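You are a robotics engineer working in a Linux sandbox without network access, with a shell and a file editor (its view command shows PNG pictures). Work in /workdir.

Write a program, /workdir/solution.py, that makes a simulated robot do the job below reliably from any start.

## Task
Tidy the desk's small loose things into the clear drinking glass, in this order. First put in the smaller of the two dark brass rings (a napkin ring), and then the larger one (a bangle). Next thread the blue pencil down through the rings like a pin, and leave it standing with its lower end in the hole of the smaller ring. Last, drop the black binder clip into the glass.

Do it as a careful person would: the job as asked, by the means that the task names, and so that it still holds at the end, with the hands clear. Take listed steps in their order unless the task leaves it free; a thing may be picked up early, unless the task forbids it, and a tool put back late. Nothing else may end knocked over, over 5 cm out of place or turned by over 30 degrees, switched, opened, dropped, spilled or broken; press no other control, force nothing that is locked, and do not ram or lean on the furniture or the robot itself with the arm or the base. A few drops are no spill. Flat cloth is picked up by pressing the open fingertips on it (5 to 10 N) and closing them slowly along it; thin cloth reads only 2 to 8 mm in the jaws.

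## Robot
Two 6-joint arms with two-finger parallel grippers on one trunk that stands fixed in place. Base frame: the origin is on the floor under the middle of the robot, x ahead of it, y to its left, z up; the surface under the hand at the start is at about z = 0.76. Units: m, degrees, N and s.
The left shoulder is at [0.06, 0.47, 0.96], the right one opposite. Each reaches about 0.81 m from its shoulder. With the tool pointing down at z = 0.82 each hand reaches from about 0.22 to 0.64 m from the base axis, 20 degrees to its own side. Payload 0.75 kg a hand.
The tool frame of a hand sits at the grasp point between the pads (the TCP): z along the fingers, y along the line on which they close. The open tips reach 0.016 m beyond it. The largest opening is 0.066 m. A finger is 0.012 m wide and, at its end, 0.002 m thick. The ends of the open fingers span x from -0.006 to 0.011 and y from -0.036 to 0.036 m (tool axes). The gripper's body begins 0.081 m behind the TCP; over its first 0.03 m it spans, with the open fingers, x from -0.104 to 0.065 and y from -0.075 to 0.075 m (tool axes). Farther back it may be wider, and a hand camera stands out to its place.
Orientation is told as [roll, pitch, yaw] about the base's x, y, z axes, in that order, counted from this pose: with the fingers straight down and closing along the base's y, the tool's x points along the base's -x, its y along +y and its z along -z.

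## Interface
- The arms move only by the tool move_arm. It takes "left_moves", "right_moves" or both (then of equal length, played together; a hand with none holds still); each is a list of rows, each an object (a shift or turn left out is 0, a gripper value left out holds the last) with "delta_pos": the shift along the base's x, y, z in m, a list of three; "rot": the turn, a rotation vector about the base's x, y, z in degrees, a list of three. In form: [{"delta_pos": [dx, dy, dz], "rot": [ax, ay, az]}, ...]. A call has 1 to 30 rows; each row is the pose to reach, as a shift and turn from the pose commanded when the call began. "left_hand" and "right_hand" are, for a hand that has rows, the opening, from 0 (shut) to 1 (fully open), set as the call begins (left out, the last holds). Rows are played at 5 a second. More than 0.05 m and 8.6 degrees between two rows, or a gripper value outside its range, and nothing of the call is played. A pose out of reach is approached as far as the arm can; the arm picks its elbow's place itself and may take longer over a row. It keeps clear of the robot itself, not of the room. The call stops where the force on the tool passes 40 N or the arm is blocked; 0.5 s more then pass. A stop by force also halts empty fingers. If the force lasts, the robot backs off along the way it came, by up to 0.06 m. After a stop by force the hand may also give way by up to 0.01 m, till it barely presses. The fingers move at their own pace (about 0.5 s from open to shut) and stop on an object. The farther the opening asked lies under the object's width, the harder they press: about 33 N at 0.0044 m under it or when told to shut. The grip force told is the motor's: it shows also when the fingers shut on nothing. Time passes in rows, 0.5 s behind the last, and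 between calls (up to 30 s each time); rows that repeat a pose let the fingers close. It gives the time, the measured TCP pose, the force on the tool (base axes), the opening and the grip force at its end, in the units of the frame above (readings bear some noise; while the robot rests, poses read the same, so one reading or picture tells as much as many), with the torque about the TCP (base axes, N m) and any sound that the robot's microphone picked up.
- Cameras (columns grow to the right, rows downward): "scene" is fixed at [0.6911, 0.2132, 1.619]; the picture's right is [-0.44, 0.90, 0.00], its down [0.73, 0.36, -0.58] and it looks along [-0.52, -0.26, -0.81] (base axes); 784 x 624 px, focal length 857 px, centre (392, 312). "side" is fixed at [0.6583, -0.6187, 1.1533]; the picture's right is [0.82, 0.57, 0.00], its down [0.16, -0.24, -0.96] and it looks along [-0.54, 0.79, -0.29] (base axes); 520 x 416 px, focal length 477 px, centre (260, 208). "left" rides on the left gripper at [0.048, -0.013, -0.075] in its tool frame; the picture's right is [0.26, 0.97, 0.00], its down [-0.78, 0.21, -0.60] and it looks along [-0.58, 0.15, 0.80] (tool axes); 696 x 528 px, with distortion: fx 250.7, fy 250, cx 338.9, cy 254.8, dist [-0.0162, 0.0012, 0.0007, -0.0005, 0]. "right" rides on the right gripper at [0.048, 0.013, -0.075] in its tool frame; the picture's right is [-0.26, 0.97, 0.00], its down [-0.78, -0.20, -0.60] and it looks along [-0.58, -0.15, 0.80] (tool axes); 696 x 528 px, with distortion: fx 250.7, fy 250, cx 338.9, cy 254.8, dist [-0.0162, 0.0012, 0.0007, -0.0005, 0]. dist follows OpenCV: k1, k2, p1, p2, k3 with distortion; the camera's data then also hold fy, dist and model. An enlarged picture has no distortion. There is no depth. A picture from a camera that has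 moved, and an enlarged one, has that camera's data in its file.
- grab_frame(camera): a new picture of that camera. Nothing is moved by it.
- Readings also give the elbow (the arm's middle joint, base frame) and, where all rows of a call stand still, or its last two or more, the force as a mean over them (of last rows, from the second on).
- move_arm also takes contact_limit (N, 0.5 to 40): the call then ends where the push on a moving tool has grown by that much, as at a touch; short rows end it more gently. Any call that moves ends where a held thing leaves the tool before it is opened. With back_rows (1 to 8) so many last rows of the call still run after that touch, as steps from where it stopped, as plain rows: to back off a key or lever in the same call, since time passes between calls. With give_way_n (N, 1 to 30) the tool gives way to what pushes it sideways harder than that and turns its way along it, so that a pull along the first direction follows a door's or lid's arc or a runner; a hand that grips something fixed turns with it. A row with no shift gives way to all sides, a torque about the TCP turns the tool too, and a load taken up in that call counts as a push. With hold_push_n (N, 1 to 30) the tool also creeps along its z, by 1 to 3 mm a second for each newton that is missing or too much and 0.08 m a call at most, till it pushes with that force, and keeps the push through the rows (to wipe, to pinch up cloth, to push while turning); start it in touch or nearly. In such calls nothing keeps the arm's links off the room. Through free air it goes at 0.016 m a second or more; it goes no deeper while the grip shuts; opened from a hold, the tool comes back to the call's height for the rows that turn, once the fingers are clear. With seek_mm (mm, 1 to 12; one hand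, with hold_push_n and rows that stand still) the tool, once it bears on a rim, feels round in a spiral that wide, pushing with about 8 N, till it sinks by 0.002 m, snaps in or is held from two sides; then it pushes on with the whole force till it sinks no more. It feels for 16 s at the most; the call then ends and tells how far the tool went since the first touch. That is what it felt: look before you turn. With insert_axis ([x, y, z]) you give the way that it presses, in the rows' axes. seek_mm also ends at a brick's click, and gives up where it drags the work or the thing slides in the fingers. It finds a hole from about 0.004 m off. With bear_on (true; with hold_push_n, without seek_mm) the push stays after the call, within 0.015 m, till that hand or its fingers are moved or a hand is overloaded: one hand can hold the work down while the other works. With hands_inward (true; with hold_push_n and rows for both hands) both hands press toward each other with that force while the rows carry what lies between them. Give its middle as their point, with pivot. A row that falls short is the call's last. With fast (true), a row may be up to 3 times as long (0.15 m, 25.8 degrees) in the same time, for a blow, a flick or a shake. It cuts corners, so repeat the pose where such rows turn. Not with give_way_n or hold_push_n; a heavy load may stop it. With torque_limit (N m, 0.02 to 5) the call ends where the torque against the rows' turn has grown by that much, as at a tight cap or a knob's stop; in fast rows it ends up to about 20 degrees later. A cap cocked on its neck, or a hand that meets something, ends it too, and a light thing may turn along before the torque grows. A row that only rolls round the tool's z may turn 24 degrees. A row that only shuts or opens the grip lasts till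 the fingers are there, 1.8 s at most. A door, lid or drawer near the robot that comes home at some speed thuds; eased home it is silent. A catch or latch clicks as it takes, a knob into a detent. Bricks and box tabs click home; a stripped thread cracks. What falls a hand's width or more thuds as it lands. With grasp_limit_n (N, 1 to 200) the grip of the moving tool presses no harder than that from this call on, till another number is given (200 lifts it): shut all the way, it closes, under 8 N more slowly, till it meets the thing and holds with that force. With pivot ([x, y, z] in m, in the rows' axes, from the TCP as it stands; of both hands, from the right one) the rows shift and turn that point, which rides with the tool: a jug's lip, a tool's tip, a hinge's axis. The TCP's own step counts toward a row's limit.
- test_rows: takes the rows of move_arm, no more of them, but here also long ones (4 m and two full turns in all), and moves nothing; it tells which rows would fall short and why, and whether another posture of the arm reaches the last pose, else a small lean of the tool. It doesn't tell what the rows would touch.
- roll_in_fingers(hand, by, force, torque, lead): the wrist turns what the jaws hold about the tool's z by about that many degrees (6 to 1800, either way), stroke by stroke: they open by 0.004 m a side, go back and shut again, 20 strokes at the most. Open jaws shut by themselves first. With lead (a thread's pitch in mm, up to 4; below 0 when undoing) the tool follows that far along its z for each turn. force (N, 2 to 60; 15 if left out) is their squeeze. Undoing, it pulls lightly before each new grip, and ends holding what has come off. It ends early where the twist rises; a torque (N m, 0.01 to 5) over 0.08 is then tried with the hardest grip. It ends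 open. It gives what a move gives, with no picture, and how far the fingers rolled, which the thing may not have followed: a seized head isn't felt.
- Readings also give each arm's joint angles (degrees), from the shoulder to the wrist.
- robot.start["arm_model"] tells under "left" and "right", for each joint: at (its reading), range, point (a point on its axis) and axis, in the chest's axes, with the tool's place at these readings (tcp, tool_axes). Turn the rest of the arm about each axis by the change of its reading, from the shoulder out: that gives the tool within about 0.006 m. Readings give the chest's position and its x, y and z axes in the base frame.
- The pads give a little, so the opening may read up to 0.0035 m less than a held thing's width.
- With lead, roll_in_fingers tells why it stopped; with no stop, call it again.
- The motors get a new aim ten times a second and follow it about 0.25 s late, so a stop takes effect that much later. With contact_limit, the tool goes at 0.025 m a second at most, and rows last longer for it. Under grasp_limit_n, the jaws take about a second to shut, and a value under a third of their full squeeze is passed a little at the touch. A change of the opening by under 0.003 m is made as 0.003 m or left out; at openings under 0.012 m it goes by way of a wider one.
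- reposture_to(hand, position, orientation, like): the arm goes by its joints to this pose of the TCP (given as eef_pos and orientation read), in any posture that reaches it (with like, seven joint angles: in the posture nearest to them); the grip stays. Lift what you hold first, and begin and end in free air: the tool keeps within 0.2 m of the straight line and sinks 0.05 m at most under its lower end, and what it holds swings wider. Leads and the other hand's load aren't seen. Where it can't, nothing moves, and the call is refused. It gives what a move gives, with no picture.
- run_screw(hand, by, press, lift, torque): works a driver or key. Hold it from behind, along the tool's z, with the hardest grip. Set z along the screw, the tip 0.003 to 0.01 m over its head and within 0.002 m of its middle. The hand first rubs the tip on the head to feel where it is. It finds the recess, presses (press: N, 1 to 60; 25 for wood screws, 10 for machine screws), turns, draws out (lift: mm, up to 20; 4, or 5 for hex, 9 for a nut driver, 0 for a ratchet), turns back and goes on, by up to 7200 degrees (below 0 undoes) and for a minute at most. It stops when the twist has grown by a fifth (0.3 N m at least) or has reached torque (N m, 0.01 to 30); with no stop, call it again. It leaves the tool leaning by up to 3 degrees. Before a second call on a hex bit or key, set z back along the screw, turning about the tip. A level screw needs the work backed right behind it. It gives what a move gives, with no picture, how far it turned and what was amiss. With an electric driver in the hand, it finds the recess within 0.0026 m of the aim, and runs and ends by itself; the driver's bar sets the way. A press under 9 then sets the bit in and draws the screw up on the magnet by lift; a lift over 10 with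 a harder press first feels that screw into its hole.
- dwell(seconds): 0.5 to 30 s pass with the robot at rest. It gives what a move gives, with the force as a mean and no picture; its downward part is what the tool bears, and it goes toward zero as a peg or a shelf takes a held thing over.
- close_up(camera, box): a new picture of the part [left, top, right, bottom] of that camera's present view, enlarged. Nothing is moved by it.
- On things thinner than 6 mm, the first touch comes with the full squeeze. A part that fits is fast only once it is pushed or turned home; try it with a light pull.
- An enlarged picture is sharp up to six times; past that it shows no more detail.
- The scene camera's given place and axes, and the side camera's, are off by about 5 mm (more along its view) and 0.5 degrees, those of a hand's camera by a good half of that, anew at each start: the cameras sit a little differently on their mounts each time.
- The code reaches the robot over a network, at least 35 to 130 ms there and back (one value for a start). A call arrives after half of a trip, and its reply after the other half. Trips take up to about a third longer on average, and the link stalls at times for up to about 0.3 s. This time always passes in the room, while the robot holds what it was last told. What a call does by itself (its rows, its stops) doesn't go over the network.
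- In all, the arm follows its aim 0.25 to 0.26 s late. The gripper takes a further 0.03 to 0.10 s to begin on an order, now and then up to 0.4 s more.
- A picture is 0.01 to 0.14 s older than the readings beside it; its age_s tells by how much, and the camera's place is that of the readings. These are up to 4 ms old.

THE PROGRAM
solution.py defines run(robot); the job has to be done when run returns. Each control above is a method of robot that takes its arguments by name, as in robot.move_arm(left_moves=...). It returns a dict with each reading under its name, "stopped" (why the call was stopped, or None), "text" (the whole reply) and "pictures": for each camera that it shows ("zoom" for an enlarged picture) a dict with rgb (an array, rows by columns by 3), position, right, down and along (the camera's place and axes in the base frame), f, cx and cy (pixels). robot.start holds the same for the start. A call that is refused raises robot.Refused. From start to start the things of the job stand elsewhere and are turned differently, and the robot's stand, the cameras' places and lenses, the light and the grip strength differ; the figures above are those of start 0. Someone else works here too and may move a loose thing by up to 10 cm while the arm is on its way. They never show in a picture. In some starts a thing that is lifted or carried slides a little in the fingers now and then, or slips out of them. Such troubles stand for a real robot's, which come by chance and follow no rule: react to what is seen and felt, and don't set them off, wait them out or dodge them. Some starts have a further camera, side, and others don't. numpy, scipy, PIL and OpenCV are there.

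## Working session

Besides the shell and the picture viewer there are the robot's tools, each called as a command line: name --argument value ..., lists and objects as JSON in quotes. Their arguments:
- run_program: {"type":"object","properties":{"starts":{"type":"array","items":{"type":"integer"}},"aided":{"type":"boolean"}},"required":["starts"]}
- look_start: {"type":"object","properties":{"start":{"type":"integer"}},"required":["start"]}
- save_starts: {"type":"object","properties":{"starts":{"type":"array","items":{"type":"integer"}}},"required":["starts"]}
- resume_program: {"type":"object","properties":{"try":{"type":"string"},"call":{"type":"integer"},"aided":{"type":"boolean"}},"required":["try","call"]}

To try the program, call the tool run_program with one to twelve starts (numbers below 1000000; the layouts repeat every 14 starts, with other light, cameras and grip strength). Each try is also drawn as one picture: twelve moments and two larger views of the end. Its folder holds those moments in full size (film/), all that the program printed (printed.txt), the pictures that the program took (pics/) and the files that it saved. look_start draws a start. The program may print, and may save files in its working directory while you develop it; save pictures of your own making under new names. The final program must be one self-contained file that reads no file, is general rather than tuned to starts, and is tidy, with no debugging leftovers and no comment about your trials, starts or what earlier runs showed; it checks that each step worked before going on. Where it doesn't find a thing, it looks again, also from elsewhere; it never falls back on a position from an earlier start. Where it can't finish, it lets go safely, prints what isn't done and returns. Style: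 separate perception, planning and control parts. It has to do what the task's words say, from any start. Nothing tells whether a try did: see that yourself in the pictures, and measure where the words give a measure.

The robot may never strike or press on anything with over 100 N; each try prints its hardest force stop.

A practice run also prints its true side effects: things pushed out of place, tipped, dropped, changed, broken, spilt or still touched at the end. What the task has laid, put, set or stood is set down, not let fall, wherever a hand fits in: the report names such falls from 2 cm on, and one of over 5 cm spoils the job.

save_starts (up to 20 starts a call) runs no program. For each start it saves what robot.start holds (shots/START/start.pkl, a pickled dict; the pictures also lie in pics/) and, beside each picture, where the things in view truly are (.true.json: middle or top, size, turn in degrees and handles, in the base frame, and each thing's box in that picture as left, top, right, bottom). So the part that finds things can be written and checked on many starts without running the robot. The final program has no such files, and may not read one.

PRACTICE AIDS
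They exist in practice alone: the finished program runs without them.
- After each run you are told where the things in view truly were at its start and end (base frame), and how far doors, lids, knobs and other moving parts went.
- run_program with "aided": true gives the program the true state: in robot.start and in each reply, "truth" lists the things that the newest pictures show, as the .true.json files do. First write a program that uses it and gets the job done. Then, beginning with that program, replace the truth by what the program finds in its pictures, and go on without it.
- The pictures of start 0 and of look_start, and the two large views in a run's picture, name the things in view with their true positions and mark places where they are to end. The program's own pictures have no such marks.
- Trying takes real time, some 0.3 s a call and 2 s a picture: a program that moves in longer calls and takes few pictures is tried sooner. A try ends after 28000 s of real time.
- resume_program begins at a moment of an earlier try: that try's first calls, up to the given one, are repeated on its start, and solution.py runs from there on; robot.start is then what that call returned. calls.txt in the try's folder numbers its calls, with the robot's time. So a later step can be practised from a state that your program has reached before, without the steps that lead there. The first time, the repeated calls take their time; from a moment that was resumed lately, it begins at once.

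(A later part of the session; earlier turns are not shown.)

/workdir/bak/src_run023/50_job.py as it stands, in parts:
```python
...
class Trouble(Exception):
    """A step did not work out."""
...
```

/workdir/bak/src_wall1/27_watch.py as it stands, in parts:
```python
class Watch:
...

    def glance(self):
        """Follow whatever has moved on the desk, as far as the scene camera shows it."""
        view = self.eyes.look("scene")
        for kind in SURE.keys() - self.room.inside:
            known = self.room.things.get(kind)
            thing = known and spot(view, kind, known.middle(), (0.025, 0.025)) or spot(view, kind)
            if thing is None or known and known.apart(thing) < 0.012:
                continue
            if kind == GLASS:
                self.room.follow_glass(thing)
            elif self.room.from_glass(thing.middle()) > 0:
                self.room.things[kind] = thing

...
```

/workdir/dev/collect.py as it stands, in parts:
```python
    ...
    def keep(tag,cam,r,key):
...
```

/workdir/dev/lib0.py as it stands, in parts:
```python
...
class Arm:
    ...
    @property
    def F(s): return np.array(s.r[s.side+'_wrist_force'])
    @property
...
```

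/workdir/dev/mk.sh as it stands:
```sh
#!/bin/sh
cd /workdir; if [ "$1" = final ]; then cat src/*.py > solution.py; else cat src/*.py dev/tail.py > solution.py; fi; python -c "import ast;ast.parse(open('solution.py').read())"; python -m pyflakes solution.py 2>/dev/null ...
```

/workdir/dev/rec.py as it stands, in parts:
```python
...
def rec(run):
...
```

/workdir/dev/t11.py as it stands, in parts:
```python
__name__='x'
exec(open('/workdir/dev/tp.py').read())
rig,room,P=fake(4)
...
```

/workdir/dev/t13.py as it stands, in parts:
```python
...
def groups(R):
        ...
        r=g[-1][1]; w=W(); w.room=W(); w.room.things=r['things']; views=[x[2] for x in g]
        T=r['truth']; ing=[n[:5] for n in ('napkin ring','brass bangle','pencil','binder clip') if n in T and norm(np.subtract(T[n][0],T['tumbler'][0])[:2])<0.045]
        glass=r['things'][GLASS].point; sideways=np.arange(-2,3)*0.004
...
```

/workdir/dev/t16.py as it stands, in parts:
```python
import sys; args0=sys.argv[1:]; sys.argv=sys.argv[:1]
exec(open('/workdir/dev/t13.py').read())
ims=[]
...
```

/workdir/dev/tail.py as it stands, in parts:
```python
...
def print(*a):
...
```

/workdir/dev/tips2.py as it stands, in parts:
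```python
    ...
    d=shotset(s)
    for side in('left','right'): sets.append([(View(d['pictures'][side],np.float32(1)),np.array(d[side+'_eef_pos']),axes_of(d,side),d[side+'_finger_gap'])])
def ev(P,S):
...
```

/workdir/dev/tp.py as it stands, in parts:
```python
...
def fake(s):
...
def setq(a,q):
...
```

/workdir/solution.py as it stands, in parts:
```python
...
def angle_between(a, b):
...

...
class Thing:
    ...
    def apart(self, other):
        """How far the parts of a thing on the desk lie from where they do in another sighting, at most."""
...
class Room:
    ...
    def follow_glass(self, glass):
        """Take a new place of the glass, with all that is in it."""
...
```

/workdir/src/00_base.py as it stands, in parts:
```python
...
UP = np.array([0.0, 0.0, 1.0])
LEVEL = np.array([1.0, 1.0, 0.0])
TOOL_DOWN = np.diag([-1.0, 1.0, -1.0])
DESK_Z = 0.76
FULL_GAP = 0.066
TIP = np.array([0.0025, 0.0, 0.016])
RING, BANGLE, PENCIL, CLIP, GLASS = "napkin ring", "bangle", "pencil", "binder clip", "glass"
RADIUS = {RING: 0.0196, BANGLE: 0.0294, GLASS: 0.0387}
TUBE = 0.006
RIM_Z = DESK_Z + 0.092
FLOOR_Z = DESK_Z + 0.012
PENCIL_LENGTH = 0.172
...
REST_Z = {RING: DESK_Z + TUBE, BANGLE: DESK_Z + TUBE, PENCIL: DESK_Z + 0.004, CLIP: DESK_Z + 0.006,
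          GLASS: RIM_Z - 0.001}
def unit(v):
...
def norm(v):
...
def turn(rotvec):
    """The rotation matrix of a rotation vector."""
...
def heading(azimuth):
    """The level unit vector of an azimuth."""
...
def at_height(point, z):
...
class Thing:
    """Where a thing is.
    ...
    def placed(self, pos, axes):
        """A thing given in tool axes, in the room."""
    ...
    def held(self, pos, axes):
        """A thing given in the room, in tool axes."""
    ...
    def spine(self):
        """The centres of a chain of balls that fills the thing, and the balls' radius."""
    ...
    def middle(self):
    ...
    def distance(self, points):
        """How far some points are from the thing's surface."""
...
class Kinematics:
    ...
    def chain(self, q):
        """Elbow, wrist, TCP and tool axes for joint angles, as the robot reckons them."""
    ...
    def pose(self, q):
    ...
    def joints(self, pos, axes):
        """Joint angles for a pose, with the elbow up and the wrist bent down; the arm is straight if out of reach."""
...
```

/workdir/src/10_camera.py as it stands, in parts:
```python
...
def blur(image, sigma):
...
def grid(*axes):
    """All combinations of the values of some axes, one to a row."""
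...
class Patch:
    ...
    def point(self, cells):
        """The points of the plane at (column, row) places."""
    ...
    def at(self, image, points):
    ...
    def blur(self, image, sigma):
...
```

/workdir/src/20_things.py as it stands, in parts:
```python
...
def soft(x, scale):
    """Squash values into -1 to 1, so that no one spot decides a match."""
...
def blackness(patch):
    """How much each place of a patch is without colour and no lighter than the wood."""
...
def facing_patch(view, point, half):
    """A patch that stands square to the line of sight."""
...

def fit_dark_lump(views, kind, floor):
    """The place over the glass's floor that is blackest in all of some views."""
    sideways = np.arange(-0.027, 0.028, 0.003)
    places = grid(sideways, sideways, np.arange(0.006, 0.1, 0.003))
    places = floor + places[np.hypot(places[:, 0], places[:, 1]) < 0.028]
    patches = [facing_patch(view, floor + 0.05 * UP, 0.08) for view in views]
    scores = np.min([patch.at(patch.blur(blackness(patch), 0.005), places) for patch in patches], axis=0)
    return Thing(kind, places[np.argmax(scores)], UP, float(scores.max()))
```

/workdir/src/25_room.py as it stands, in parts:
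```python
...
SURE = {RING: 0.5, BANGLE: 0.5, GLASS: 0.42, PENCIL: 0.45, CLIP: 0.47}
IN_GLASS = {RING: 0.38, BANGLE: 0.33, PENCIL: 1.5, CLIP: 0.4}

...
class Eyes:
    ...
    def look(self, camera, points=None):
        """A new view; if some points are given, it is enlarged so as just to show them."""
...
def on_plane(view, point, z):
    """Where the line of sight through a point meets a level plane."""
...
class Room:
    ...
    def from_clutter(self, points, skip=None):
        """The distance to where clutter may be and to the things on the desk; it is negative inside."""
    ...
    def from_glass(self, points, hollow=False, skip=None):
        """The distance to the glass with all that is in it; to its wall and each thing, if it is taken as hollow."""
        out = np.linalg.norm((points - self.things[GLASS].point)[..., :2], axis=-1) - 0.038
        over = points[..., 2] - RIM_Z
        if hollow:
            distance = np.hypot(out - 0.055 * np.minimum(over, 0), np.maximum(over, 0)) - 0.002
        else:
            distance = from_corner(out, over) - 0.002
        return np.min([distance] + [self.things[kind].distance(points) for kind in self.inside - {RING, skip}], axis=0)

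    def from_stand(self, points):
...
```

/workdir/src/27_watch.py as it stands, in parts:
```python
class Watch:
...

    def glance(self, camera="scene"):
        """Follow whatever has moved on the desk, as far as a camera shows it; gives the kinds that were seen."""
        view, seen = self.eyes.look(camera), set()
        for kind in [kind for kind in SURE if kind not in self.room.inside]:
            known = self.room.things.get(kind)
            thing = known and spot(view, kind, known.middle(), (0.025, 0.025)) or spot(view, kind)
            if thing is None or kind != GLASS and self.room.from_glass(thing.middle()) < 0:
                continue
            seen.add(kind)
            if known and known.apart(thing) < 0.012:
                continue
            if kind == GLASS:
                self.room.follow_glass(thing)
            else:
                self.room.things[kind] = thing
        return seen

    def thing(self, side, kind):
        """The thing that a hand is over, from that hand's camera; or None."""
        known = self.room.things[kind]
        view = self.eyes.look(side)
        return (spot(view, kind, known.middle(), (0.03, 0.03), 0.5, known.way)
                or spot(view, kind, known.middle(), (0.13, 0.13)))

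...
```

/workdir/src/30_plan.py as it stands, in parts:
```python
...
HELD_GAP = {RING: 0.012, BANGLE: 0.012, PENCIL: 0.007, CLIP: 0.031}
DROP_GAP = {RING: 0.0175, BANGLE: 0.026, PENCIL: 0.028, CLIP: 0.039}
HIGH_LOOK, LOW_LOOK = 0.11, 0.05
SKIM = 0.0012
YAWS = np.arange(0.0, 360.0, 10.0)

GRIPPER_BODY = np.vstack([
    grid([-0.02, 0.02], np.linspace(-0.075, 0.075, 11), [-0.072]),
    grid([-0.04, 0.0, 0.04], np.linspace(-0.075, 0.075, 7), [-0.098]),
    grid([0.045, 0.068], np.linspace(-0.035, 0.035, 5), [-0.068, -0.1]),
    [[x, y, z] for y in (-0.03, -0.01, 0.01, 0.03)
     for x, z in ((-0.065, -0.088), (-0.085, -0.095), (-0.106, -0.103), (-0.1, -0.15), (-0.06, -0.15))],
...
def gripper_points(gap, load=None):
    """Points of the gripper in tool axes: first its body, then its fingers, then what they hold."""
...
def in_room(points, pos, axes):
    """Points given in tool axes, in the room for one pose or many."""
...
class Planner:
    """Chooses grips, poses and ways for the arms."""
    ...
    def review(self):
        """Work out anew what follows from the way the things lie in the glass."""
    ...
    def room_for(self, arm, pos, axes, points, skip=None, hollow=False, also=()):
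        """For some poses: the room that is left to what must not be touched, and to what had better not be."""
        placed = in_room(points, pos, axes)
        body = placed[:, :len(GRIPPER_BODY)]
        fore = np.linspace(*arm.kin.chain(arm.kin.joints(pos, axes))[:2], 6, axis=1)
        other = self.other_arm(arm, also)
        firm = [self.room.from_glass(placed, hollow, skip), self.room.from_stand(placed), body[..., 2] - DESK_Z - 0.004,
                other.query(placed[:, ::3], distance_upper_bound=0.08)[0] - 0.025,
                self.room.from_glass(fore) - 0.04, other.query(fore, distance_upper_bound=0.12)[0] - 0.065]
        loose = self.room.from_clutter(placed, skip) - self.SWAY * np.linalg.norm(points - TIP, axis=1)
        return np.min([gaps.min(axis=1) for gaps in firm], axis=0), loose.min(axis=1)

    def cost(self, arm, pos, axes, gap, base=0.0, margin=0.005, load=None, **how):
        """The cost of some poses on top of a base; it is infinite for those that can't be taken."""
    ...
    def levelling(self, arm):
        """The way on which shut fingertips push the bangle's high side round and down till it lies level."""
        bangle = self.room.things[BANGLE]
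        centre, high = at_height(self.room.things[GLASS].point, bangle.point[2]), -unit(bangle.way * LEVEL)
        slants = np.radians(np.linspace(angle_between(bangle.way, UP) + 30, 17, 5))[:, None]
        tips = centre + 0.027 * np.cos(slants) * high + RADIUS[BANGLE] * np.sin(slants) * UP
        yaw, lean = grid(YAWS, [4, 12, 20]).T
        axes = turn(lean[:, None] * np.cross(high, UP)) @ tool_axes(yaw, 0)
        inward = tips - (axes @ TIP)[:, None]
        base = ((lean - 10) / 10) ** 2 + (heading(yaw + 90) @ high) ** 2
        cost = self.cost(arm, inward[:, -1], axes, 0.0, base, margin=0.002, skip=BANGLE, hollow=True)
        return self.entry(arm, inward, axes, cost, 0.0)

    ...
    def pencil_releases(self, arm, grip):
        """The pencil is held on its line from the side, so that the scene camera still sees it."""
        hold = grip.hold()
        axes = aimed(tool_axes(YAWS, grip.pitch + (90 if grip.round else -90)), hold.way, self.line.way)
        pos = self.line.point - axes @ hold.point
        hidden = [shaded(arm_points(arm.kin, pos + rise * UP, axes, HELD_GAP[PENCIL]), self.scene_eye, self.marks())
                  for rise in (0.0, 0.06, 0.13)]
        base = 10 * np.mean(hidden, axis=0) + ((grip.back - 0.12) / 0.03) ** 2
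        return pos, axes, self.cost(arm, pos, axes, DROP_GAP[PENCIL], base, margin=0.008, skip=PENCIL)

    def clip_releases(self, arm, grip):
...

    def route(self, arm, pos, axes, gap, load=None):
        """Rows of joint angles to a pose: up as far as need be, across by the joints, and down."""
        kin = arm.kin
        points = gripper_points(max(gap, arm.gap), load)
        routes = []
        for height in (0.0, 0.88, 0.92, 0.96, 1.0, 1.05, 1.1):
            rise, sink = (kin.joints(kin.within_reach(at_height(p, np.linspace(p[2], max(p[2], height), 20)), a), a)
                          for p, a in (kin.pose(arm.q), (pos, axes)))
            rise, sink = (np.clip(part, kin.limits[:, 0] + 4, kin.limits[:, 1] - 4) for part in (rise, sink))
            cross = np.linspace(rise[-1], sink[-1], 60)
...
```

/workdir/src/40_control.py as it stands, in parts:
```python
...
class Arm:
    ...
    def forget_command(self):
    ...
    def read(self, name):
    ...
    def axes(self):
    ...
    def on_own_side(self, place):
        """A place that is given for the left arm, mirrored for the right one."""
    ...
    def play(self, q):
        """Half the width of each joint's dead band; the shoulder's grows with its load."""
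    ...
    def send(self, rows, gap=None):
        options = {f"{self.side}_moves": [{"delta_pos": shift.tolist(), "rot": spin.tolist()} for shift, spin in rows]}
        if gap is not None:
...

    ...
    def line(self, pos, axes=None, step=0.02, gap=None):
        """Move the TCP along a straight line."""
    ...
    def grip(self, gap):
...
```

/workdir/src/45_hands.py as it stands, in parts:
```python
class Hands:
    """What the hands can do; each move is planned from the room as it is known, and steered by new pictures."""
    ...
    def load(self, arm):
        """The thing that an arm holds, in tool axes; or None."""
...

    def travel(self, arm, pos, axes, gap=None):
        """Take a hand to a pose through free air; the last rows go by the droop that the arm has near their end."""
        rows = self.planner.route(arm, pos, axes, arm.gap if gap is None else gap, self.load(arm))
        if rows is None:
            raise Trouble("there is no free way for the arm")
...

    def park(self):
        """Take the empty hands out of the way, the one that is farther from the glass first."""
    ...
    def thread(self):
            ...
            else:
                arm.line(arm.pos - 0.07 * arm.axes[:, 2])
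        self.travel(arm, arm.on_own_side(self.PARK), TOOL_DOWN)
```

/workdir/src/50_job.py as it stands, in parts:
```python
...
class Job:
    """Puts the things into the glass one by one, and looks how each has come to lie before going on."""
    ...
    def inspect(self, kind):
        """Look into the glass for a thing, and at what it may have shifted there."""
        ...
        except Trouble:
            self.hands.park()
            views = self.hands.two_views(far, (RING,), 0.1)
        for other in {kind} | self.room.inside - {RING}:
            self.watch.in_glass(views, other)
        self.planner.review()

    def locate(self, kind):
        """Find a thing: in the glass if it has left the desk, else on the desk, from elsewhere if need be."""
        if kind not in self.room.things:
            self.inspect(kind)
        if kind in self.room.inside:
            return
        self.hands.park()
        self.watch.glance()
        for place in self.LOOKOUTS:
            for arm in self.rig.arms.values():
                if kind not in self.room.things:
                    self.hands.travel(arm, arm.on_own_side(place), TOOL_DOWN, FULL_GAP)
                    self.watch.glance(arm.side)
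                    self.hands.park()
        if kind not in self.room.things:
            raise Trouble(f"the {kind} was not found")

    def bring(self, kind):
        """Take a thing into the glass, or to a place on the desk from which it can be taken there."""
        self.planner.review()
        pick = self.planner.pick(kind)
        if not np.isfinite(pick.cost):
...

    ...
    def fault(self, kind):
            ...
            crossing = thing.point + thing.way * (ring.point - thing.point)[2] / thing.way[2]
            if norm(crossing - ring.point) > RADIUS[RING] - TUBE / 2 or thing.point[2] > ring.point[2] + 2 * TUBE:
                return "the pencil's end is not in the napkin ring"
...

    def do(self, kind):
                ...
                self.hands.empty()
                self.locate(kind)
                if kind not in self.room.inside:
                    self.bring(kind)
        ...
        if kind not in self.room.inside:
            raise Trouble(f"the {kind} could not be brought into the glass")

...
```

View /workdir/v/a.png

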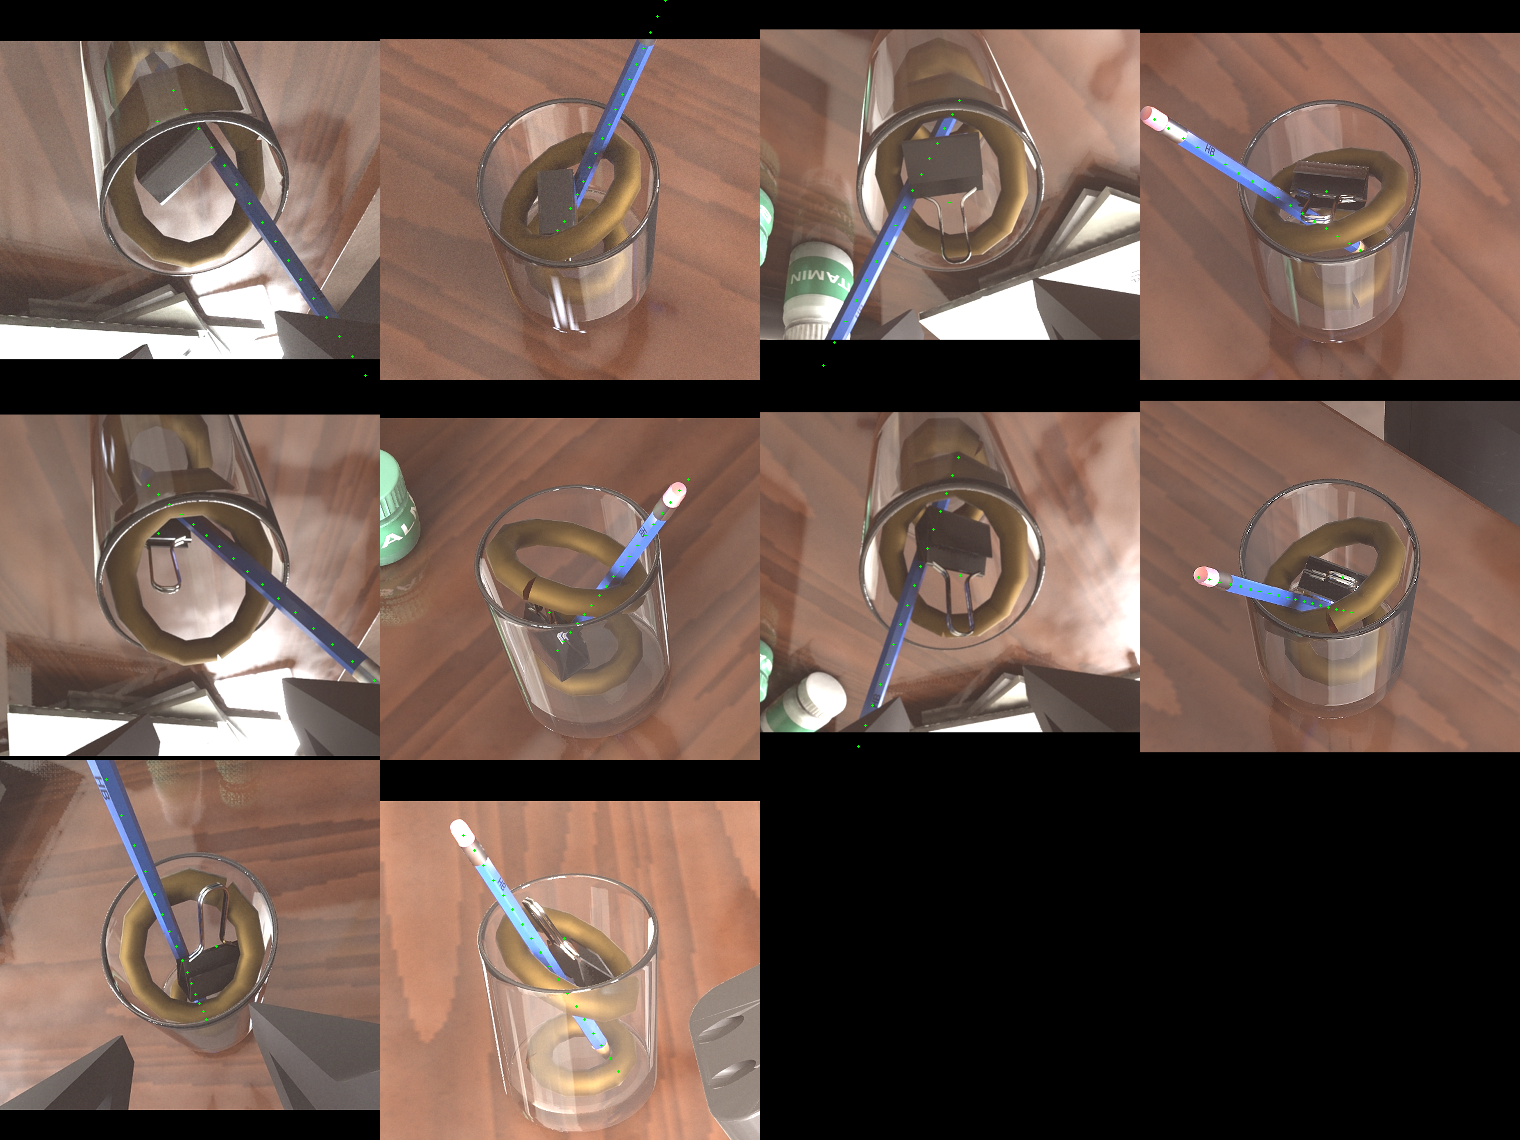

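```bash
cd /workdir && cat > dev/t17.py <<'E'
import sys; args0=sys.argv[1:]; sys.argv=sys.argv[:1]
exec(open('/workdir/dev/t13.py').read())
def dark(patch,d):
    seen=patch.seen>0; red=patch.blur(patch.light+patch.redness/2,0.001)
    wood=seen&(patch.redness>=np.percentile(patch.redness[seen],60))
    return blackness(patch)*(0.5+0.5*soft(np.median(red[wood])-red-d,0.06))
def lump(views,floor,d,sig,how):
    sideways=np.arange(-0.027,0.028,0.003); places=grid(sideways,sideways,np.arange(0.012,0.1,0.003)); places=floor+places[np.hypot(places[:,0],places[:,1])<0.025]
    P=[facing_patch(v,floor+0.05*UP,0.08) for v in views]
    S=np.array([p.at(p.blur(dark(p,d),sig),places) for p in P]); s=S.min(0) if how=='min' else np.sqrt(S.prod(0))
    return s.max(),places[s.argmax()]
res={}
for run in args0:
    R=rec(run)
    for g in groups(R):
        r=g[-1][1]; views=[x[2] for x in g]
        if len(g)<2: continue
        T=r['truth']; ing=[n[:5] for n in ('napkin ring','brass bangle','pencil','binder clip') if n in T and norm(np.subtract(T[n][0],T['tumbler'][0])[:2])<0.045]
        if len(ing)<2: continue
        rim=r['things'][GLASS].point; floor=rim+(FLOOR_Z-REST_Z[GLASS])*UP
        for d in (0.15,0.3,0.45):
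          for sig in (0.003,0.005):
            s,p=lump(views,floor,d,sig,'g'); res.setdefault((d,sig),([],[]))['binde' in ing].append(round(float(s),2))
for k,(n,p) in res.items(): print(k,'neg',sorted(n)[-6:],'pos',p)
E
python dev/t17.py 023_start0 023_start2 023_start3 023_start4 023_start5
```

```text
(0.15, 0.003) neg [0.3, 0.3, 0.31, 0.39, 0.42, 0.48] pos [0.73, 0.7, 0.49, 0.65, 0.87]
(0.15, 0.005) neg [0.22, 0.22, 0.23, 0.25, 0.27, 0.42] pos [0.63, 0.65, 0.39, 0.57, 0.76]
(0.3, 0.003) neg [0.17, 0.18, 0.22, 0.24, 0.28, 0.35] pos [0.55, 0.58, 0.28, 0.61, 0.84]
(0.3, 0.005) neg [0.1, 0.11, 0.14, 0.16, 0.21, 0.3] pos [0.45, 0.49, 0.18, 0.52, 0.72]
(0.45, 0.003) neg [0.06, 0.06, 0.08, 0.11, 0.12, 0.13] pos [0.3, 0.29, 0.12, 0.55, 0.75]
(0.45, 0.005) neg [0.03, 0.03, 0.06, 0.07, 0.07, 0.08] pos [0.23, 0.2, 0.06, 0.44, 0.61]
```

```bash
cd /workdir && python - <<'E'
def sub(path, old, new, count=1):
    s=open(path).read(); assert s.count(old)>=1, (path, old); open(path,'w').write(s.replace(old,new,count))
T='src/20_things.py'
s=open(T).read(); a=s.index('def fit_dark_lump(')
s=s[:a]+'''def fit_dark_lump(views, kind, floor):
    """The place over the glass's floor that is blackest in all of some views; the glass's own sheen is lighter."""
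    sideways = np.arange(-0.027, 0.028, 0.003)
    places = grid(sideways, sideways, np.arange(0.012, 0.1, 0.003))
    places = floor + places[np.hypot(places[:, 0], places[:, 1]) < 0.025]
    scores = []
    for view in views:
        patch = facing_patch(view, floor + 0.05 * UP, 0.08)
        red, seen = patch.blur(patch.light + patch.redness / 2, 0.001), patch.seen > 0
        wood = np.median(red[seen & (patch.redness >= np.percentile(patch.redness[seen], 60))])
        scores.append(patch.at(patch.blur(blackness(patch) * (0.5 + 0.5 * soft(wood - red - 0.15, 0.06)), 0.004), places))
    scores = np.prod(scores, axis=0) ** (1 / len(views))
    return Thing(kind, places[np.argmax(scores)], UP, float(scores.max()))
'''
open(T,'w').write(s)
sub('src/25_room.py','CLIP: 0.4}','CLIP: 0.3}')
sub('src/27_watch.py','''            if thing is None or kind != GLASS and self.room.from_glass(thing.middle()) < 0:
                continue
''','''            if thing is None or known is None and self.behind_glass(view, thing):
                continue
''')
sub('src/27_watch.py','''    def thing(self, side, kind):''','''    def behind_glass(self, view, thing):
        """Whether a thing that seems to lie on the desk may be in the glass instead."""
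        ray = np.linspace(thing.middle(), on_plane(view, thing.middle(), RIM_Z), 10)
        return self.room.from_glass(ray).min() < 0

    def thing(self, side, kind):''')
sub('src/27_watch.py','''    def glance(self, camera="scene"):
        """Follow whatever has moved on the desk, as far as a camera shows it; gives the kinds that were seen."""
        view, seen = self.eyes.look(camera), set()
        for kind in [kind for kind in SURE if kind not in self.room.inside]:''','''    def glance(self, camera="scene", held=None):
        """Follow whatever has moved on the desk, as far as a camera shows it; a kind that is held isn't sought."""
        view = self.eyes.look(camera)
        for kind in [kind for kind in SURE if kind not in self.room.inside and kind != held]:''')
sub('src/27_watch.py','''            seen.add(kind)
''','')
sub('src/27_watch.py','''        return seen
''','')
H='src/45_hands.py'
s=open(H).read().replace('self.watch.glance()','self.glance()'); open(H,'w').write(s)
sub(H,'''    def travel(self, arm''','''    def glance(self):
        self.watch.glance(held=self.held and self.held.grip.kind)

    def travel(self, arm''')
J='src/50_job.py'
s=open(J).read(); a=s.index('    def locate('); b=s.index('    def bring(')
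s=s[:a]+'''    def locate(self, kind):
        """Find a thing on the desk or in the glass, from more and more places; tells whether it was found.

        One that has left the desk is sought in the glass first, but for the clip, which is hard to make out there.
        """
        if kind not in self.room.things and kind != CLIP:
            self.inspect(kind)
        if kind not in self.room.inside:
            self.hands.park()
            self.watch.glance()
        if kind not in self.room.things:
            self.inspect(kind)
        for place in self.LOOKOUTS:
            for arm in self.rig.arms.values():
                if kind not in self.room.things:
                    self.hands.park()
                    self.hands.travel(arm, arm.on_own_side(place), TOOL_DOWN, FULL_GAP)
                    self.watch.glance(arm.side)
        return kind in self.room.things

'''+s[b:]
open(J,'w').write(s)
sub(J,'''        self.planner.review()
        pick =''','''        self.hands.park()
        self.planner.review()
        pick =''')
sub(J,'''            self.hands.park()
            self.watch.glance()
            self.planner.review()
            action()''','''            self.hands.park()
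            self.hands.glance()
            self.planner.review()
            action()''')
sub(J,'''                self.locate(kind)
                if kind not in self.room.inside:''','''                if not self.locate(kind):
                    break
                if kind not in self.room.inside:''')
sub(J,'RADIUS[RING] - TUBE / 2 or thing.point[2] > ring.point[2] + 2 * TUBE:','RADIUS[RING] + 0.002:')
sub(J,'''            raise Trouble(f"the {kind} could not be brought into the glass")''','''            raise Trouble(f"the {kind} could not be {'brought in' if kind in self.room.things else 'found'}")''')
E
sh dev/mk.sh; sed -n 1,35p src/27_watch.py
```

```text
class Watch:
    """Keeps the room's things up to date from new pictures."""

    def __init__(self, eyes, room):
        self.eyes, self.room = eyes, room

    def glance(self, camera="scene", held=None):
        """Follow whatever has moved on the desk, as far as a camera shows it; a kind that is held isn't sought."""
        view = self.eyes.look(camera)
        for kind in [kind for kind in SURE if kind not in self.room.inside and kind != held]:
            known = self.room.things.get(kind)
            thing = known and spot(view, kind, known.middle(), (0.025, 0.025)) or spot(view, kind)
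            if thing is None or known is None and self.behind_glass(view, thing):
                continue
            if known and known.apart(thing) < 0.012:
                continue
            if kind == GLASS:
                self.room.follow_glass(thing)
            else:
                self.room.things[kind] = thing

    def behind_glass(self, view, thing):
        """Whether a thing that seems to lie on the desk may be in the glass instead."""
        ray = np.linspace(thing.middle(), on_plane(view, thing.middle(), RIM_Z), 10)
        return self.room.from_glass(ray).min() < 0

    def thing(self, side, kind):
        """The thing that a hand is over, from that hand's camera; or None."""
        known = self.room.things[kind]
        view = self.eyes.look(side)
        return (spot(view, kind, known.middle(), (0.03, 0.03), 0.5, known.way)
                or spot(view, kind, known.middle(), (0.13, 0.13)))
```

```bash
cd /workdir && python - <<'E'
def sub(path, old, new, count=1):
    s=open(path).read(); assert s.count(old)>=1, (path, old); open(path,'w').write(s.replace(old,new,count))
sub('src/27_watch.py','''            if thing is None or known is None and self.behind_glass(view, thing):
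                continue
            if known and known.apart(thing) < 0.012:
                continue
            if kind == GLASS:
                self.room.follow_glass(thing)
            else:
''','''            if thing is None or known and known.apart(thing) < 0.012:
                continue
            if kind == GLASS:
                self.room.follow_glass(thing)
            elif not self.behind_glass(view, thing):
''')
sub('src/30_plan.py','angle_between(bangle.way, UP) + 30, 17, 5','angle_between(bangle.way, UP) + 27, 17, 5')
sub('src/30_plan.py','centre + 0.027 * np.cos(slants)','centre + 0.028 * np.cos(slants)')
E
sh dev/mk.sh; python -m pyflakes solution.py; python - <<'E'
import ast,builtins,sys
src=open('/workdir/solution.py').read(); tree=ast.parse(src)
defs={n.name for n in ast.walk(tree) if isinstance(n,(ast.FunctionDef,ast.ClassDef))}|{n.id for n in ast.walk(tree) if isinstance(n,ast.Name) and isinstance(n.ctx,ast.Store)}|{a.arg for n in ast.walk(tree) if isinstance(n,ast.arguments) for a in n.args+n.kwonlyargs+[x for x in (n.vararg,n.kwarg) if x]}|set(dir(builtins))|{(a.asname or a.name).split('.')[0] for n in ast.walk(tree) if isinstance(n,(ast.Import,ast.ImportFrom)) for a in n.names}|{n.name for n in ast.walk(tree) if isinstance(n,ast.ExceptHandler)}
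print({n.id for n in ast.walk(tree) if isinstance(n,ast.Name)}-defs)
stored={n.attr for n in ast.walk(tree) if isinstance(n,ast.Attribute) and isinstance(n.ctx,ast.Store)}
print(sorted({n.attr for n in ast.walk(tree) if isinstance(n,ast.Attribute) and not (isinstance(n.value,ast.Name) and n.value.id in('np','cv2','ndimage','Rotation'))}-defs-stored))
E
N=2 python dev/tp.py 0
```

```text
set()
['T', '__dict__', 'accumulate', 'add', 'append', 'as_matrix', 'as_rotvec', 'astype', 'data', 'dump', 'extend', 'format_exc', 'get', 'items', 'join', 'lstsq', 'magnitude', 'mean', 'ndim', 'pop', 'process_time', 'query', 'ravel', 'repeat', 'reshape', 'setdefault', 'split', 'startswith', 'svd', 'tolist', 'update']
0 napkin r yaw 180 p 0.0 r90.0 b0.019 cost 1.6 [0.7s] rel (160, 0) z 0.814 c 1.6
0 bangle r yaw 180 p 0.0 r90.0 b0.029 cost 0.1 [0.6s] rel (110, 0) z 0.845 c 0.1
   level [('l', (191, -20), np.float64(3.8)), ('r', (200, -20), np.float64(2.5))]
python3.13: No module named pyflakes
```

```bash
cd /workdir && cat > dev/mock.py <<'E'
import sys; ARGS=sys.argv[1:]; __name__='x'
exec(open('/workdir/dev/tp.py').read())
exec(compile(open('/workdir/src/50_job.py').read(),'job','exec'))
import traceback
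class Refused(Exception): pass
class World:
    Refused=Refused
    def __init__(s,seed):
        s.rng=np.random.default_rng(seed); s.rig,s.room,s.P=fake(seed%14); s.rig.robot=s
        s.true=copy.copy(s.room); s.true.things=dict(s.room.things); s.true.inside=set(); s.true.back=1.0
        s.cmd={}; s.held=None; s.notes=[]; s.calls=0; s.worst=(1,''); s.worstg=(1,'')
        for side,a in s.rig.arms.items(): a.forget_command(); s.cmd[side]=a.q
        s.move=s.rng.choice([RING,BANGLE,PENCIL,CLIP,GLASS]); s.slip=s.rng.choice([0,0.004,0.01])
    def shove(s,kind):
        t=s.true.things[kind]
        for _ in range(200):
            n=replace(t,point=t.point+s.rng.uniform(0.05,0.1)*heading(s.rng.uniform(0,360)))
            sp=n.spine()[0]; sp=at_height(sp,0.77) if kind==GLASS else sp
            if s.true.from_clutter(sp,kind).min()>0.015 and (kind==GLASS or s.true.from_glass(sp).min()>0.02) and sp[:,0].min()>s.true.front-0.005 and sp[:,0].max()<0.6 and abs(sp[:,1]).max()<0.3:
                if kind==GLASS: s.true.follow_glass(n)
                else: s.true.things[kind]=n
                s.notes.append(f'moved {kind[:4]} {n.middle()[:2].round(2)}'); return
    def drop(s,arm):
        t=s.held[1].placed(arm.pos,arm.axes); s.held=None; k=t.kind; G=s.true.things[GLASS].point
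        if norm((t.point-G)[:2])<0.03:
            s.true.inside.add(k); w=heading(s.rng.uniform(0,360))
            s.true.things[k]={RING:Thing(k,at_height(G,0.778)),BANGLE:Thing(k,at_height(G,0.836),t.way*np.sign(t.way[2])),CLIP:Thing(k,at_height(G,0.8)),
                PENCIL:Thing(k,at_height(G-0.01*w,0.772),unit(at_height(G-0.01*w,0.772)-at_height(G+0.02*w,0.836)))}[k]
        else:
            w=UP if k in RADIUS else unit(t.way*LEVEL); s.true.things[k]=Thing(k,at_height(t.middle(),REST_Z[k])+(k==PENCIL)*0.086*w,w)
    def move_arm(s,**k):
        s.calls+=1; side='left' if 'left_moves' in k else 'right'; a=s.rig.arms[side]; r=s.rig.reading; r['stopped']=None; r[side+'_wrist_force']=[0,0,5]
        g=k.get(side+'_hand')
        if g is not None:
            g*=FULL_GAP
            if s.held and s.held[0] is a:
                if g>a.gap+0.001: s.drop(a)
                else: g=a.gap
            elif g<0.001:
                for kind,t in list(s.true.things.items()):
                    if kind!=GLASS and a.gap>0.01 and t.distance(a.pos+a.axes@(TIP-0.004*UP))<0.002 and (kind not in s.true.inside or kind==PENCIL):
                        s.held=(a,s.true.things.pop(kind).held(a.pos,a.axes)); s.true.inside.discard(kind); g=HELD_GAP[kind]; break
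            r[side+'_finger_gap']=g
        p0,R0=a.kin.chain(s.cmd[side])[2:]; assert len(k[side+'_moves'])<=30
        for row in k[side+'_moves']:
            c=a.kin.joints(p0+row['delta_pos'],turn(row['rot'])@R0); s.cmd[side]=c
            q=np.clip(a.q,c-a.play(c),c+a.play(c)); p,R=a.kin.pose(q)
            if ((q<a.kin.limits[:,0])|(q>a.kin.limits[:,1])).any(): s.notes.append('LIMIT'); break
            pts=in_room(gripper_points(a.gap),p,R)
            if pts[:,2].min()<DESK_Z-0.0005:
                r[side+'_wrist_force']=[0,0,15]; lift=DESK_Z-pts[:,2].min(); q=a.kin.joints(p+lift*UP,R); pts=pts+lift*UP
                if lift>0.012: s.notes.append('RAMDESK')
            setq(a,q); where=[f.name for f in traceback.extract_stack()[-6:-3]]
            T=s.true; keep=T.things; T.things={GLASS:keep[GLASS],**{x:keep[x] for x in T.inside}}
            d=T.from_clutter(pts).min()+T.CELL/2; T.things=keep
            if d<s.worst[0]: s.worst=(round(d,3),where)
            d=T.from_glass(pts[:len(GRIPPER_BODY)],True).min()
            if d<s.worstg[0]: s.worstg=(round(d,3),where)
            if s.move and s.move in T.things and s.move not in T.inside and norm(p-T.things[s.move].middle())<0.2 and not(s.move==GLASS and s.held is None): s.shove(s.move); s.move=None
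            if a.gap<0.002 and BANGLE in T.inside and p[2]<0.865 and norm((p-keep[GLASS].point)[:2])<0.04: keep[BANGLE]=replace(keep[BANGLE],way=unit(UP+0.1*keep[BANGLE].way))
            if s.held and s.held[0] is a and s.rng.random()<s.slip and p[0]>0.27:
                s.notes.append('slip '+s.held[1].kind[:4]); s.drop(a); r[side+'_finger_gap']=0.0; r['stopped']='slipped'; s.cmd[side]=a.q; break
        return r
class MockWatch(Watch):
    def glance(s,camera='scene',held=None):
        for k,t in W.true.things.items():
            if k==GLASS: s.room.follow_glass(t)
            elif k not in W.true.inside and (camera!='scene' or W.rng.random()<0.85): s.room.things[k]=t
    def thing(s,side,kind): return W.true.things.get(kind) if kind not in W.true.inside else None
    def glass(s,side,load): return s.room.follow_glass(replace(W.true.things[GLASS],point=W.true.things[GLASS].point))
    def aligned(s,camera,kinds,top): return [camera] if norm(s.room.things[GLASS].point-W.true.things[GLASS].point)<0.02 and W.rng.random()<0.93 else []
    def in_glass(s,views,kind):
        if kind in W.true.inside: s.room.things[kind]=W.true.things[kind]; s.room.inside.add(kind)
def fit_upright_pencil(views,guess,doubt):
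    return replace(W.held[1].placed(W.held[0].pos,W.held[0].axes) if W.held else W.true.things[PENCIL],score=2)
def init(j,robot):
    j.rig,j.room,j.planner=W.rig,W.room,W.P; j.eyes=W.P.eyes; j.watch=MockWatch(j.eyes,j.room); j.hands=Hands(j.rig,j.room,j.watch,j.planner)
Job.__init__=init
_p=print
def print(*a): W.notes.append('"'+' '.join(map(str,a))+'"')
_pick=Planner.pick
def pick(s,kind):
    p=_pick(s,kind); W.notes.append(f'{kind[:2]}{p.cost:.0f}'+'R'*bool(p.relay)); return p
Planner.pick=pick
for seed in map(int,ARGS):
    W=World(seed)
    try: run(W)
    except Exception: W.notes.append(traceback.format_exc()[-500:])
    _p(seed,'OK' if len(W.true.inside)==4 else 'FAIL',W.calls,'clut',W.worst[0],W.worst[1][0] if W.worst[0]<0.012 else '','glass',W.worstg[0],W.worstg[1][0] if W.worstg[0]<0.01 else '',' '.join(W.notes),flush=True)
E
(timeout 550 python dev/mock.py $(seq 0 9) > /tmp/a.txt 2>&1 & timeout 550 python dev/mock.py $(seq 10 19) > /tmp/b.txt 2>&1; wait); cat /tmp/a.txt /tmp/b.txt | cut -c1-420
```

```text
0 OK 132 clut 0.02  glass 0.0 do na2 moved glas [ 0.31 -0.02] ba0 pe6 bi7
1 OK 129 clut 0.029  glass 0.02  na2 ba1 moved penc [0.32 0.24] pe1 bi6
2 OK 140 clut 0.02  glass -0.001 do na2 moved glas [0.34 0.02] ba0 pe2 "the glass is not where it was; trying again" bi7
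3 OK 206 clut 0.02  glass 0.02  na8 moved glas [0.35 0.11] ba0 pe2 bi23R bi6
4 OK 164 clut 0.007 do glass 0.015  na9 moved bind [ 0.49 -0.06] ba0 slip bang "the bangle has slipped" ba0 pe4 bi9 slip bind "the binder clip has slipped" bi7
5 OK 226 clut 0.036  glass 0.006 rise na2 moved bind [ 0.58 -0.05] slip napk "the napkin ring has slipped" na4 ba0 slip bang "the bangle has slipped" ba0 slip bang "the bangle has slipped" ba0 pe1 slip penc "the pencil has slipped" pe2 bi19R slip bind "a move was stopped: slipped" bi5
/workdir/src/40_control.py:71: UserWarning: Gimbal lock detected. Setting third angle to zero since it is not possible to uniquely determine all angles.
  self.rig.reading = self.rig.robot.move_arm(**options)
6 OK 171 clut 0.058  glass 0.013  na4 moved penc [0.26 0.14] ba0 pe2 bi8
7 OK 182 clut 0.014  glass 0.01  na2 moved glas [ 0.46 -0.03] slip napk "the napkin ring has slipped" na3 ba0 pe13R pe2 bi9
8 OK 167 clut 0.032  glass 0.015  na2 moved bind [ 0.51 -0.01] ba1 pe2 bi21R bi6
9 OK 188 clut 0.037  glass 0.005 thread na2 slip napk "the napkin ring has slipped" na2 slip napk "the napkin ring has slipped" na3 moved penc [0.34 0.16] ba0 pe1 bi5 slip bind "the binder clip has slipped" bi6
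10 OK 132 clut 0.043  glass 0.04  na2 moved bind [ 0.43 -0.09] ba1 pe1 bi6
11 OK 189 clut 0.032  glass 0.009 approach na2 moved napk [ 0.33 -0.  ] "the napkin ring has moved" na3 ba0 pe8R pe1 bi12R bi6
12 OK 137 clut 0.044  glass 0.014  na4 moved bind [0.39 0.  ] ba0 pe3 bi12
13 FAIL 148 clut 0.061  glass 0.012  na2 moved glas [ 0.4 -0. ] slip napk "the napkin ring has slipped" na5 ba0 slip bang "the bangle has slipped" pe3 slip penc "the pencil has slipped" pe1 biinf "the binder clip can't be reached" biinf "the binder clip can't be reached" biinf "the binder clip can't be reached" biinf "the binder clip can't be reached" biinf "the binder clip can't be reached" biinf "the binder clip ca
14 OK 181 clut 0.02  glass 0.007 feel na2 moved napk [0.25 0.05] "the napkin ring has moved" na2 ba0 slip bang "the bangle has slipped" ba0 pe5 slip penc "the pencil has slipped" bi11 slip bind "the binder clip has slipped" bi14
15 OK 155 clut 0.014  glass 0.004 do na2 moved glas [ 0.32 -0.02] ba0 pe4 bi7 slip bind "the binder clip has slipped" bi11
16 OK 133 clut 0.01 take glass 0.002 feel na2 moved penc [0.45 0.11] ba0 pe11 bi7
17 FAIL 230 clut 0.012  glass -0.001 hover na8 slip napk "the napkin ring has slipped" na7 slip napk "the napkin ring has slipped" na11 moved bind [0.47 0.04] ba0 slip bang "the bangle has slipped" ba0 slip bang "the bangle has slipped" ba0 slip bang "the bangle has slipped" ba0 pe1 bi19 slip bind "the binder clip has slipped" biinf "the binder clip can't be reached" biinf "the binder clip can't be reached" biinf "th
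18 OK 137 clut 0.043  glass 0.005 back_out na9 moved glas [0.28 0.04] ba0 pe1 bi7
19 OK 173 clut 0.052  glass -0.004 rise na2 moved penc [0.47 0.12] ba0 pe1 "the pencil has moved" pe2 bi22R bi6
```

```bash
cd /workdir && python - <<'E'
def sub(path, old, new, count=1):
    s=open(path).read(); assert s.count(old)>=1, (path, old); open(path,'w').write(s.replace(old,new,count))
sub('src/25_room.py','''        """The distance to the glass with all that is in it; to its wall and each thing, if it is taken as hollow."""''',
'''        """The distance to the glass with all that is in it; to its wall and each thing, if it is taken as hollow.

        What lies under the pencil counts as filled, since a hand could not rise from there.
        """''')
sub('src/25_room.py','''        return np.min([distance] + [self.things[kind].distance(points) for kind in self.inside - {RING, skip}], axis=0)
''','''        if BANGLE in self.inside - {skip}:
            distance = np.minimum(distance, self.things[BANGLE].distance(points))
        if PENCIL in self.inside - {skip}:
            tip, up = self.things[PENCIL].point, -self.things[PENCIL].way
            along = np.clip((points - tip) @ (up * LEVEL) / max(up @ (up * LEVEL), 1e-4), 0, PENCIL_LENGTH)
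            raised = at_height(points, np.maximum(points[..., 2], tip[2] + along * up[2]))
            distance = np.minimum(distance, self.things[PENCIL].distance(raised))
        return distance
''')
E
sh dev/mk.sh; (timeout 550 python dev/mock.py 0 2 19 > /tmp/a.txt 2>&1 & timeout 550 python dev/mock.py 15 16 18 > /tmp/b.txt 2>&1; wait); cat /tmp/a.txt /tmp/b.txt | cut -c1-420
```

```text
0 OK 132 clut 0.02  glass 0.0 do na2 moved glas [ 0.31 -0.02] ba0 pe6 bi7
2 OK 140 clut 0.02  glass -0.001 do na2 moved glas [0.34 0.02] ba0 pe2 "the glass is not where it was; trying again" bi7
19 OK 173 clut 0.052  glass 0.002 feel na2 moved penc [0.47 0.12] ba0 pe1 "the pencil has moved" pe2 bi29R bi6
15 OK 155 clut 0.014  glass 0.004 do na2 moved glas [ 0.32 -0.02] ba0 pe4 bi7 slip bind "the binder clip has slipped" bi11
16 OK 133 clut 0.01 take glass 0.002 feel na2 moved penc [0.45 0.11] ba0 pe11 bi7
18 OK 143 clut 0.043  glass 0.027  na9 moved glas [0.28 0.04] ba0 pe1 bi7
```

```bash
cd /workdir && python - <<'E'
def sub(path, old, new, count=1):
    s=open(path).read(); assert s.count(old)>=1, (path, old); open(path,'w').write(s.replace(old,new,count))
P='src/30_plan.py'
sub(P,'''    def route(self, arm, pos, axes, gap, load=None):
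        """Rows of joint angles to a pose: up as far as need be, across by the joints, and down."""''','''    def route(self, arm, pos, axes, gap, load=None, lowest=0.0):
        """Rows of joint angles to a pose: up as far as need be, across by the joints, and down; or None."""''')
sub(P,'for height in (0.0, 0.88, 0.92, 0.96, 1.0, 1.05, 1.1):','for height in np.unique(np.maximum([0.0, 0.88, 0.92, 0.96, 1.0, 1.05, 1.1], lowest)):')
sub(P,'''        return pos, axes, self.cost(arm, pos, axes, DROP_GAP[PENCIL], base, margin=0.008, skip=PENCIL)
''','''        costs = [self.cost(arm, pos - back * axes[..., 2], axes, DROP_GAP[PENCIL], base, margin=0.008, skip=PENCIL)
                 for back in (0.0, PENCIL_RETREAT)]
        return pos, axes, np.max(costs, axis=0)
''')
sub(P,'SKIM = 0.0012','SKIM = 0.0012\nPENCIL_RETREAT = 0.08')
H='src/45_hands.py'
sub(H,'def travel(self, arm, pos, axes, gap=None):','def travel(self, arm, pos, axes, gap=None, lowest=0.0):')
sub(H,'self.load(arm))\n        if rows is None','self.load(arm), lowest)\n        if rows is None')
sub(H,'''                arm.line(arm.pos - 0.07 * arm.axes[:, 2])
        self.travel(arm, arm.on_own_side(self.PARK), TOOL_DOWN)''','''                arm.line(arm.pos - PENCIL_RETREAT * arm.axes[:, 2])
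        self.travel(arm, arm.on_own_side(self.PARK), TOOL_DOWN, lowest=self.PARK[2])''')
E
sed -i 's/extract_stack()\[-6:-3\]/extract_stack()[:-1] if "45_" in f.filename][::-1][:2]; where=["<".join(where)] #/' dev/mock.py; sed -i 's/\]\[::-1\]\[:2\]; where=\["<".join(where)\] #\]/][::-1][:2]; where=["<".join(where)]/' dev/mock.py; grep -n "where=" dev/mock.py; sh dev/mk.sh; (timeout 550 python dev/mock.py 0 2 3 4 5 6 7 > /tmp/a.txt 2>&1 & timeout 550 python dev/mock.py 15 16 8 9 10 11 12 > /tmp/b.txt 2>&1; wait); cat /tmp/a.txt /tmp/b.txt | cut -c1-260
```

```text
53:            setq(a,q); where=[f.name for f in traceback.extract_stack()[:-1] if "45_" in f.filename][::-1][:2]; where=["<".join(where)]
0 OK 132 clut 0.02  glass 0.0 take na2 moved glas [ 0.31 -0.02] ba0 pe6 bi7
2 OK 131 clut 0.016  glass -0.001 take na2 moved glas [0.34 0.02] ba0 pe4 bi8
3 OK 207 clut 0.02  glass 0.019  na8 moved glas [0.35 0.11] ba0 pe2 bi23R bi6
4 OK 165 clut 0.007 take glass 0.015  na9 moved bind [ 0.49 -0.06] ba0 slip bang "the bangle has slipped" ba0 pe4 bi9 slip bind "the binder clip has slipped" bi7
5 FAIL 181 clut 0.077  glass 0.014  na2 moved bind [ 0.58 -0.05] slip napk "the napkin ring has slipped" na4 ba0 slip bang "the bangle has slipped" ba0 slip bang "the bangle has slipped" ba0 pe1 slip penc "the pencil has slipped" pe1 biinf "the binder clip can
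/workdir/src/40_control.py:71: UserWarning: Gimbal lock detected. Setting third angle to zero since it is not possible to uniquely determine all angles.
  self.rig.reading = self.rig.robot.move_arm(**options)
6 OK 170 clut 0.06  glass 0.012  na4 moved penc [0.26 0.14] ba0 pe2 bi11
7 OK 182 clut 0.014  glass 0.01  na2 moved glas [ 0.46 -0.03] slip napk "the napkin ring has slipped" na3 ba0 pe13R pe2 bi9
15 OK 155 clut 0.014  glass 0.004 take na2 moved glas [ 0.32 -0.02] ba0 pe4 bi7 slip bind "the binder clip has slipped" bi11
16 OK 132 clut 0.01 touch_down<take glass 0.002 touch_down<take na2 moved penc [0.45 0.11] ba0 pe13 bi8
8 OK 167 clut 0.032  glass 0.031  na2 moved bind [ 0.51 -0.01] ba1 pe2 bi21R bi6
9 OK 188 clut 0.037  glass 0.011  na2 slip napk "the napkin ring has slipped" na2 slip napk "the napkin ring has slipped" na3 moved penc [0.34 0.16] ba0 pe1 bi5 slip bind "the binder clip has slipped" bi6
10 OK 133 clut 0.043  glass 0.04  na2 moved bind [ 0.43 -0.09] ba1 pe1 bi6
11 OK 190 clut 0.032  glass 0.011  na2 moved napk [ 0.33 -0.  ] "the napkin ring has moved" na3 ba0 pe8R pe1 bi12R bi6
12 OK 138 clut 0.071  glass 0.014  na4 moved bind [0.39 0.  ] ba0 pe3 bi12
```

```bash
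cd /workdir && python - <<'E'
def sub(path, old, new, count=1):
    s=open(path).read(); assert s.count(old)>=1, (path, old); open(path,'w').write(s.replace(old,new,count))
P='src/30_plan.py'
sub(P,'''        firm = [self.room.from_glass(placed, hollow, skip), self.room.from_stand(placed), body''','''        glass = self.room.from_glass(placed, hollow, skip)
        firm = [glass, self.room.from_stand(placed), body''')
sub(P,'''        loose = self.room.from_clutter(placed, skip) - self.SWAY * np.linalg.norm(points - TIP, axis=1)
''','''        loose = self.room.from_clutter(placed, skip)
        loose[:, :len(GRIPPER_BODY)] = np.minimum(loose, glass)[:, :len(GRIPPER_BODY)]
        loose -= self.SWAY * np.linalg.norm(points - TIP, axis=1)
''')
E
sh dev/mk.sh; (timeout 550 python dev/mock.py 0 2 3 4  > /tmp/a.txt 2>&1 & timeout 550 python dev/mock.py 15 16 7 11 > /tmp/b.txt 2>&1; wait); cat /tmp/a.txt /tmp/b.txt | cut -c1-260
```

```text
0 OK 154 clut 0.02  glass 0.001 take na2 moved glas [ 0.31 -0.02] ba1 pe6 bi9 slip bind "the binder clip has slipped" bi11
2 OK 128 clut 0.016  glass -0.001 take na2 moved glas [0.34 0.02] ba0 pe4 bi8
3 OK 167 clut 0.02  glass 0.024  na8 moved glas [0.32 0.08] ba0 pe2 bi23R bi5
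4 OK 157 clut 0.03  glass 0.015  na9 moved bind [ 0.54 -0.01] ba0 slip bang "the bangle has slipped" pe6 bi52R bi6
15 OK 157 clut 0.014  glass 0.001 take na2 moved glas [ 0.32 -0.02] ba0 pe4 bi8 slip bind "the binder clip has slipped" bi8
16 OK 132 clut 0.007 touch_down<take glass 0.017  na2 moved penc [0.45 0.11] ba0 pe15 bi7
7 OK 181 clut 0.012  glass 0.022  na2 moved glas [ 0.46 -0.03] slip napk "the napkin ring has slipped" na4 ba0 pe16R pe3 bi9
11 OK 164 clut 0.021  glass 0.017  na2 moved napk [ 0.33 -0.  ] "the napkin ring has moved" na4 ba0 pe9R pe1 bi10
```

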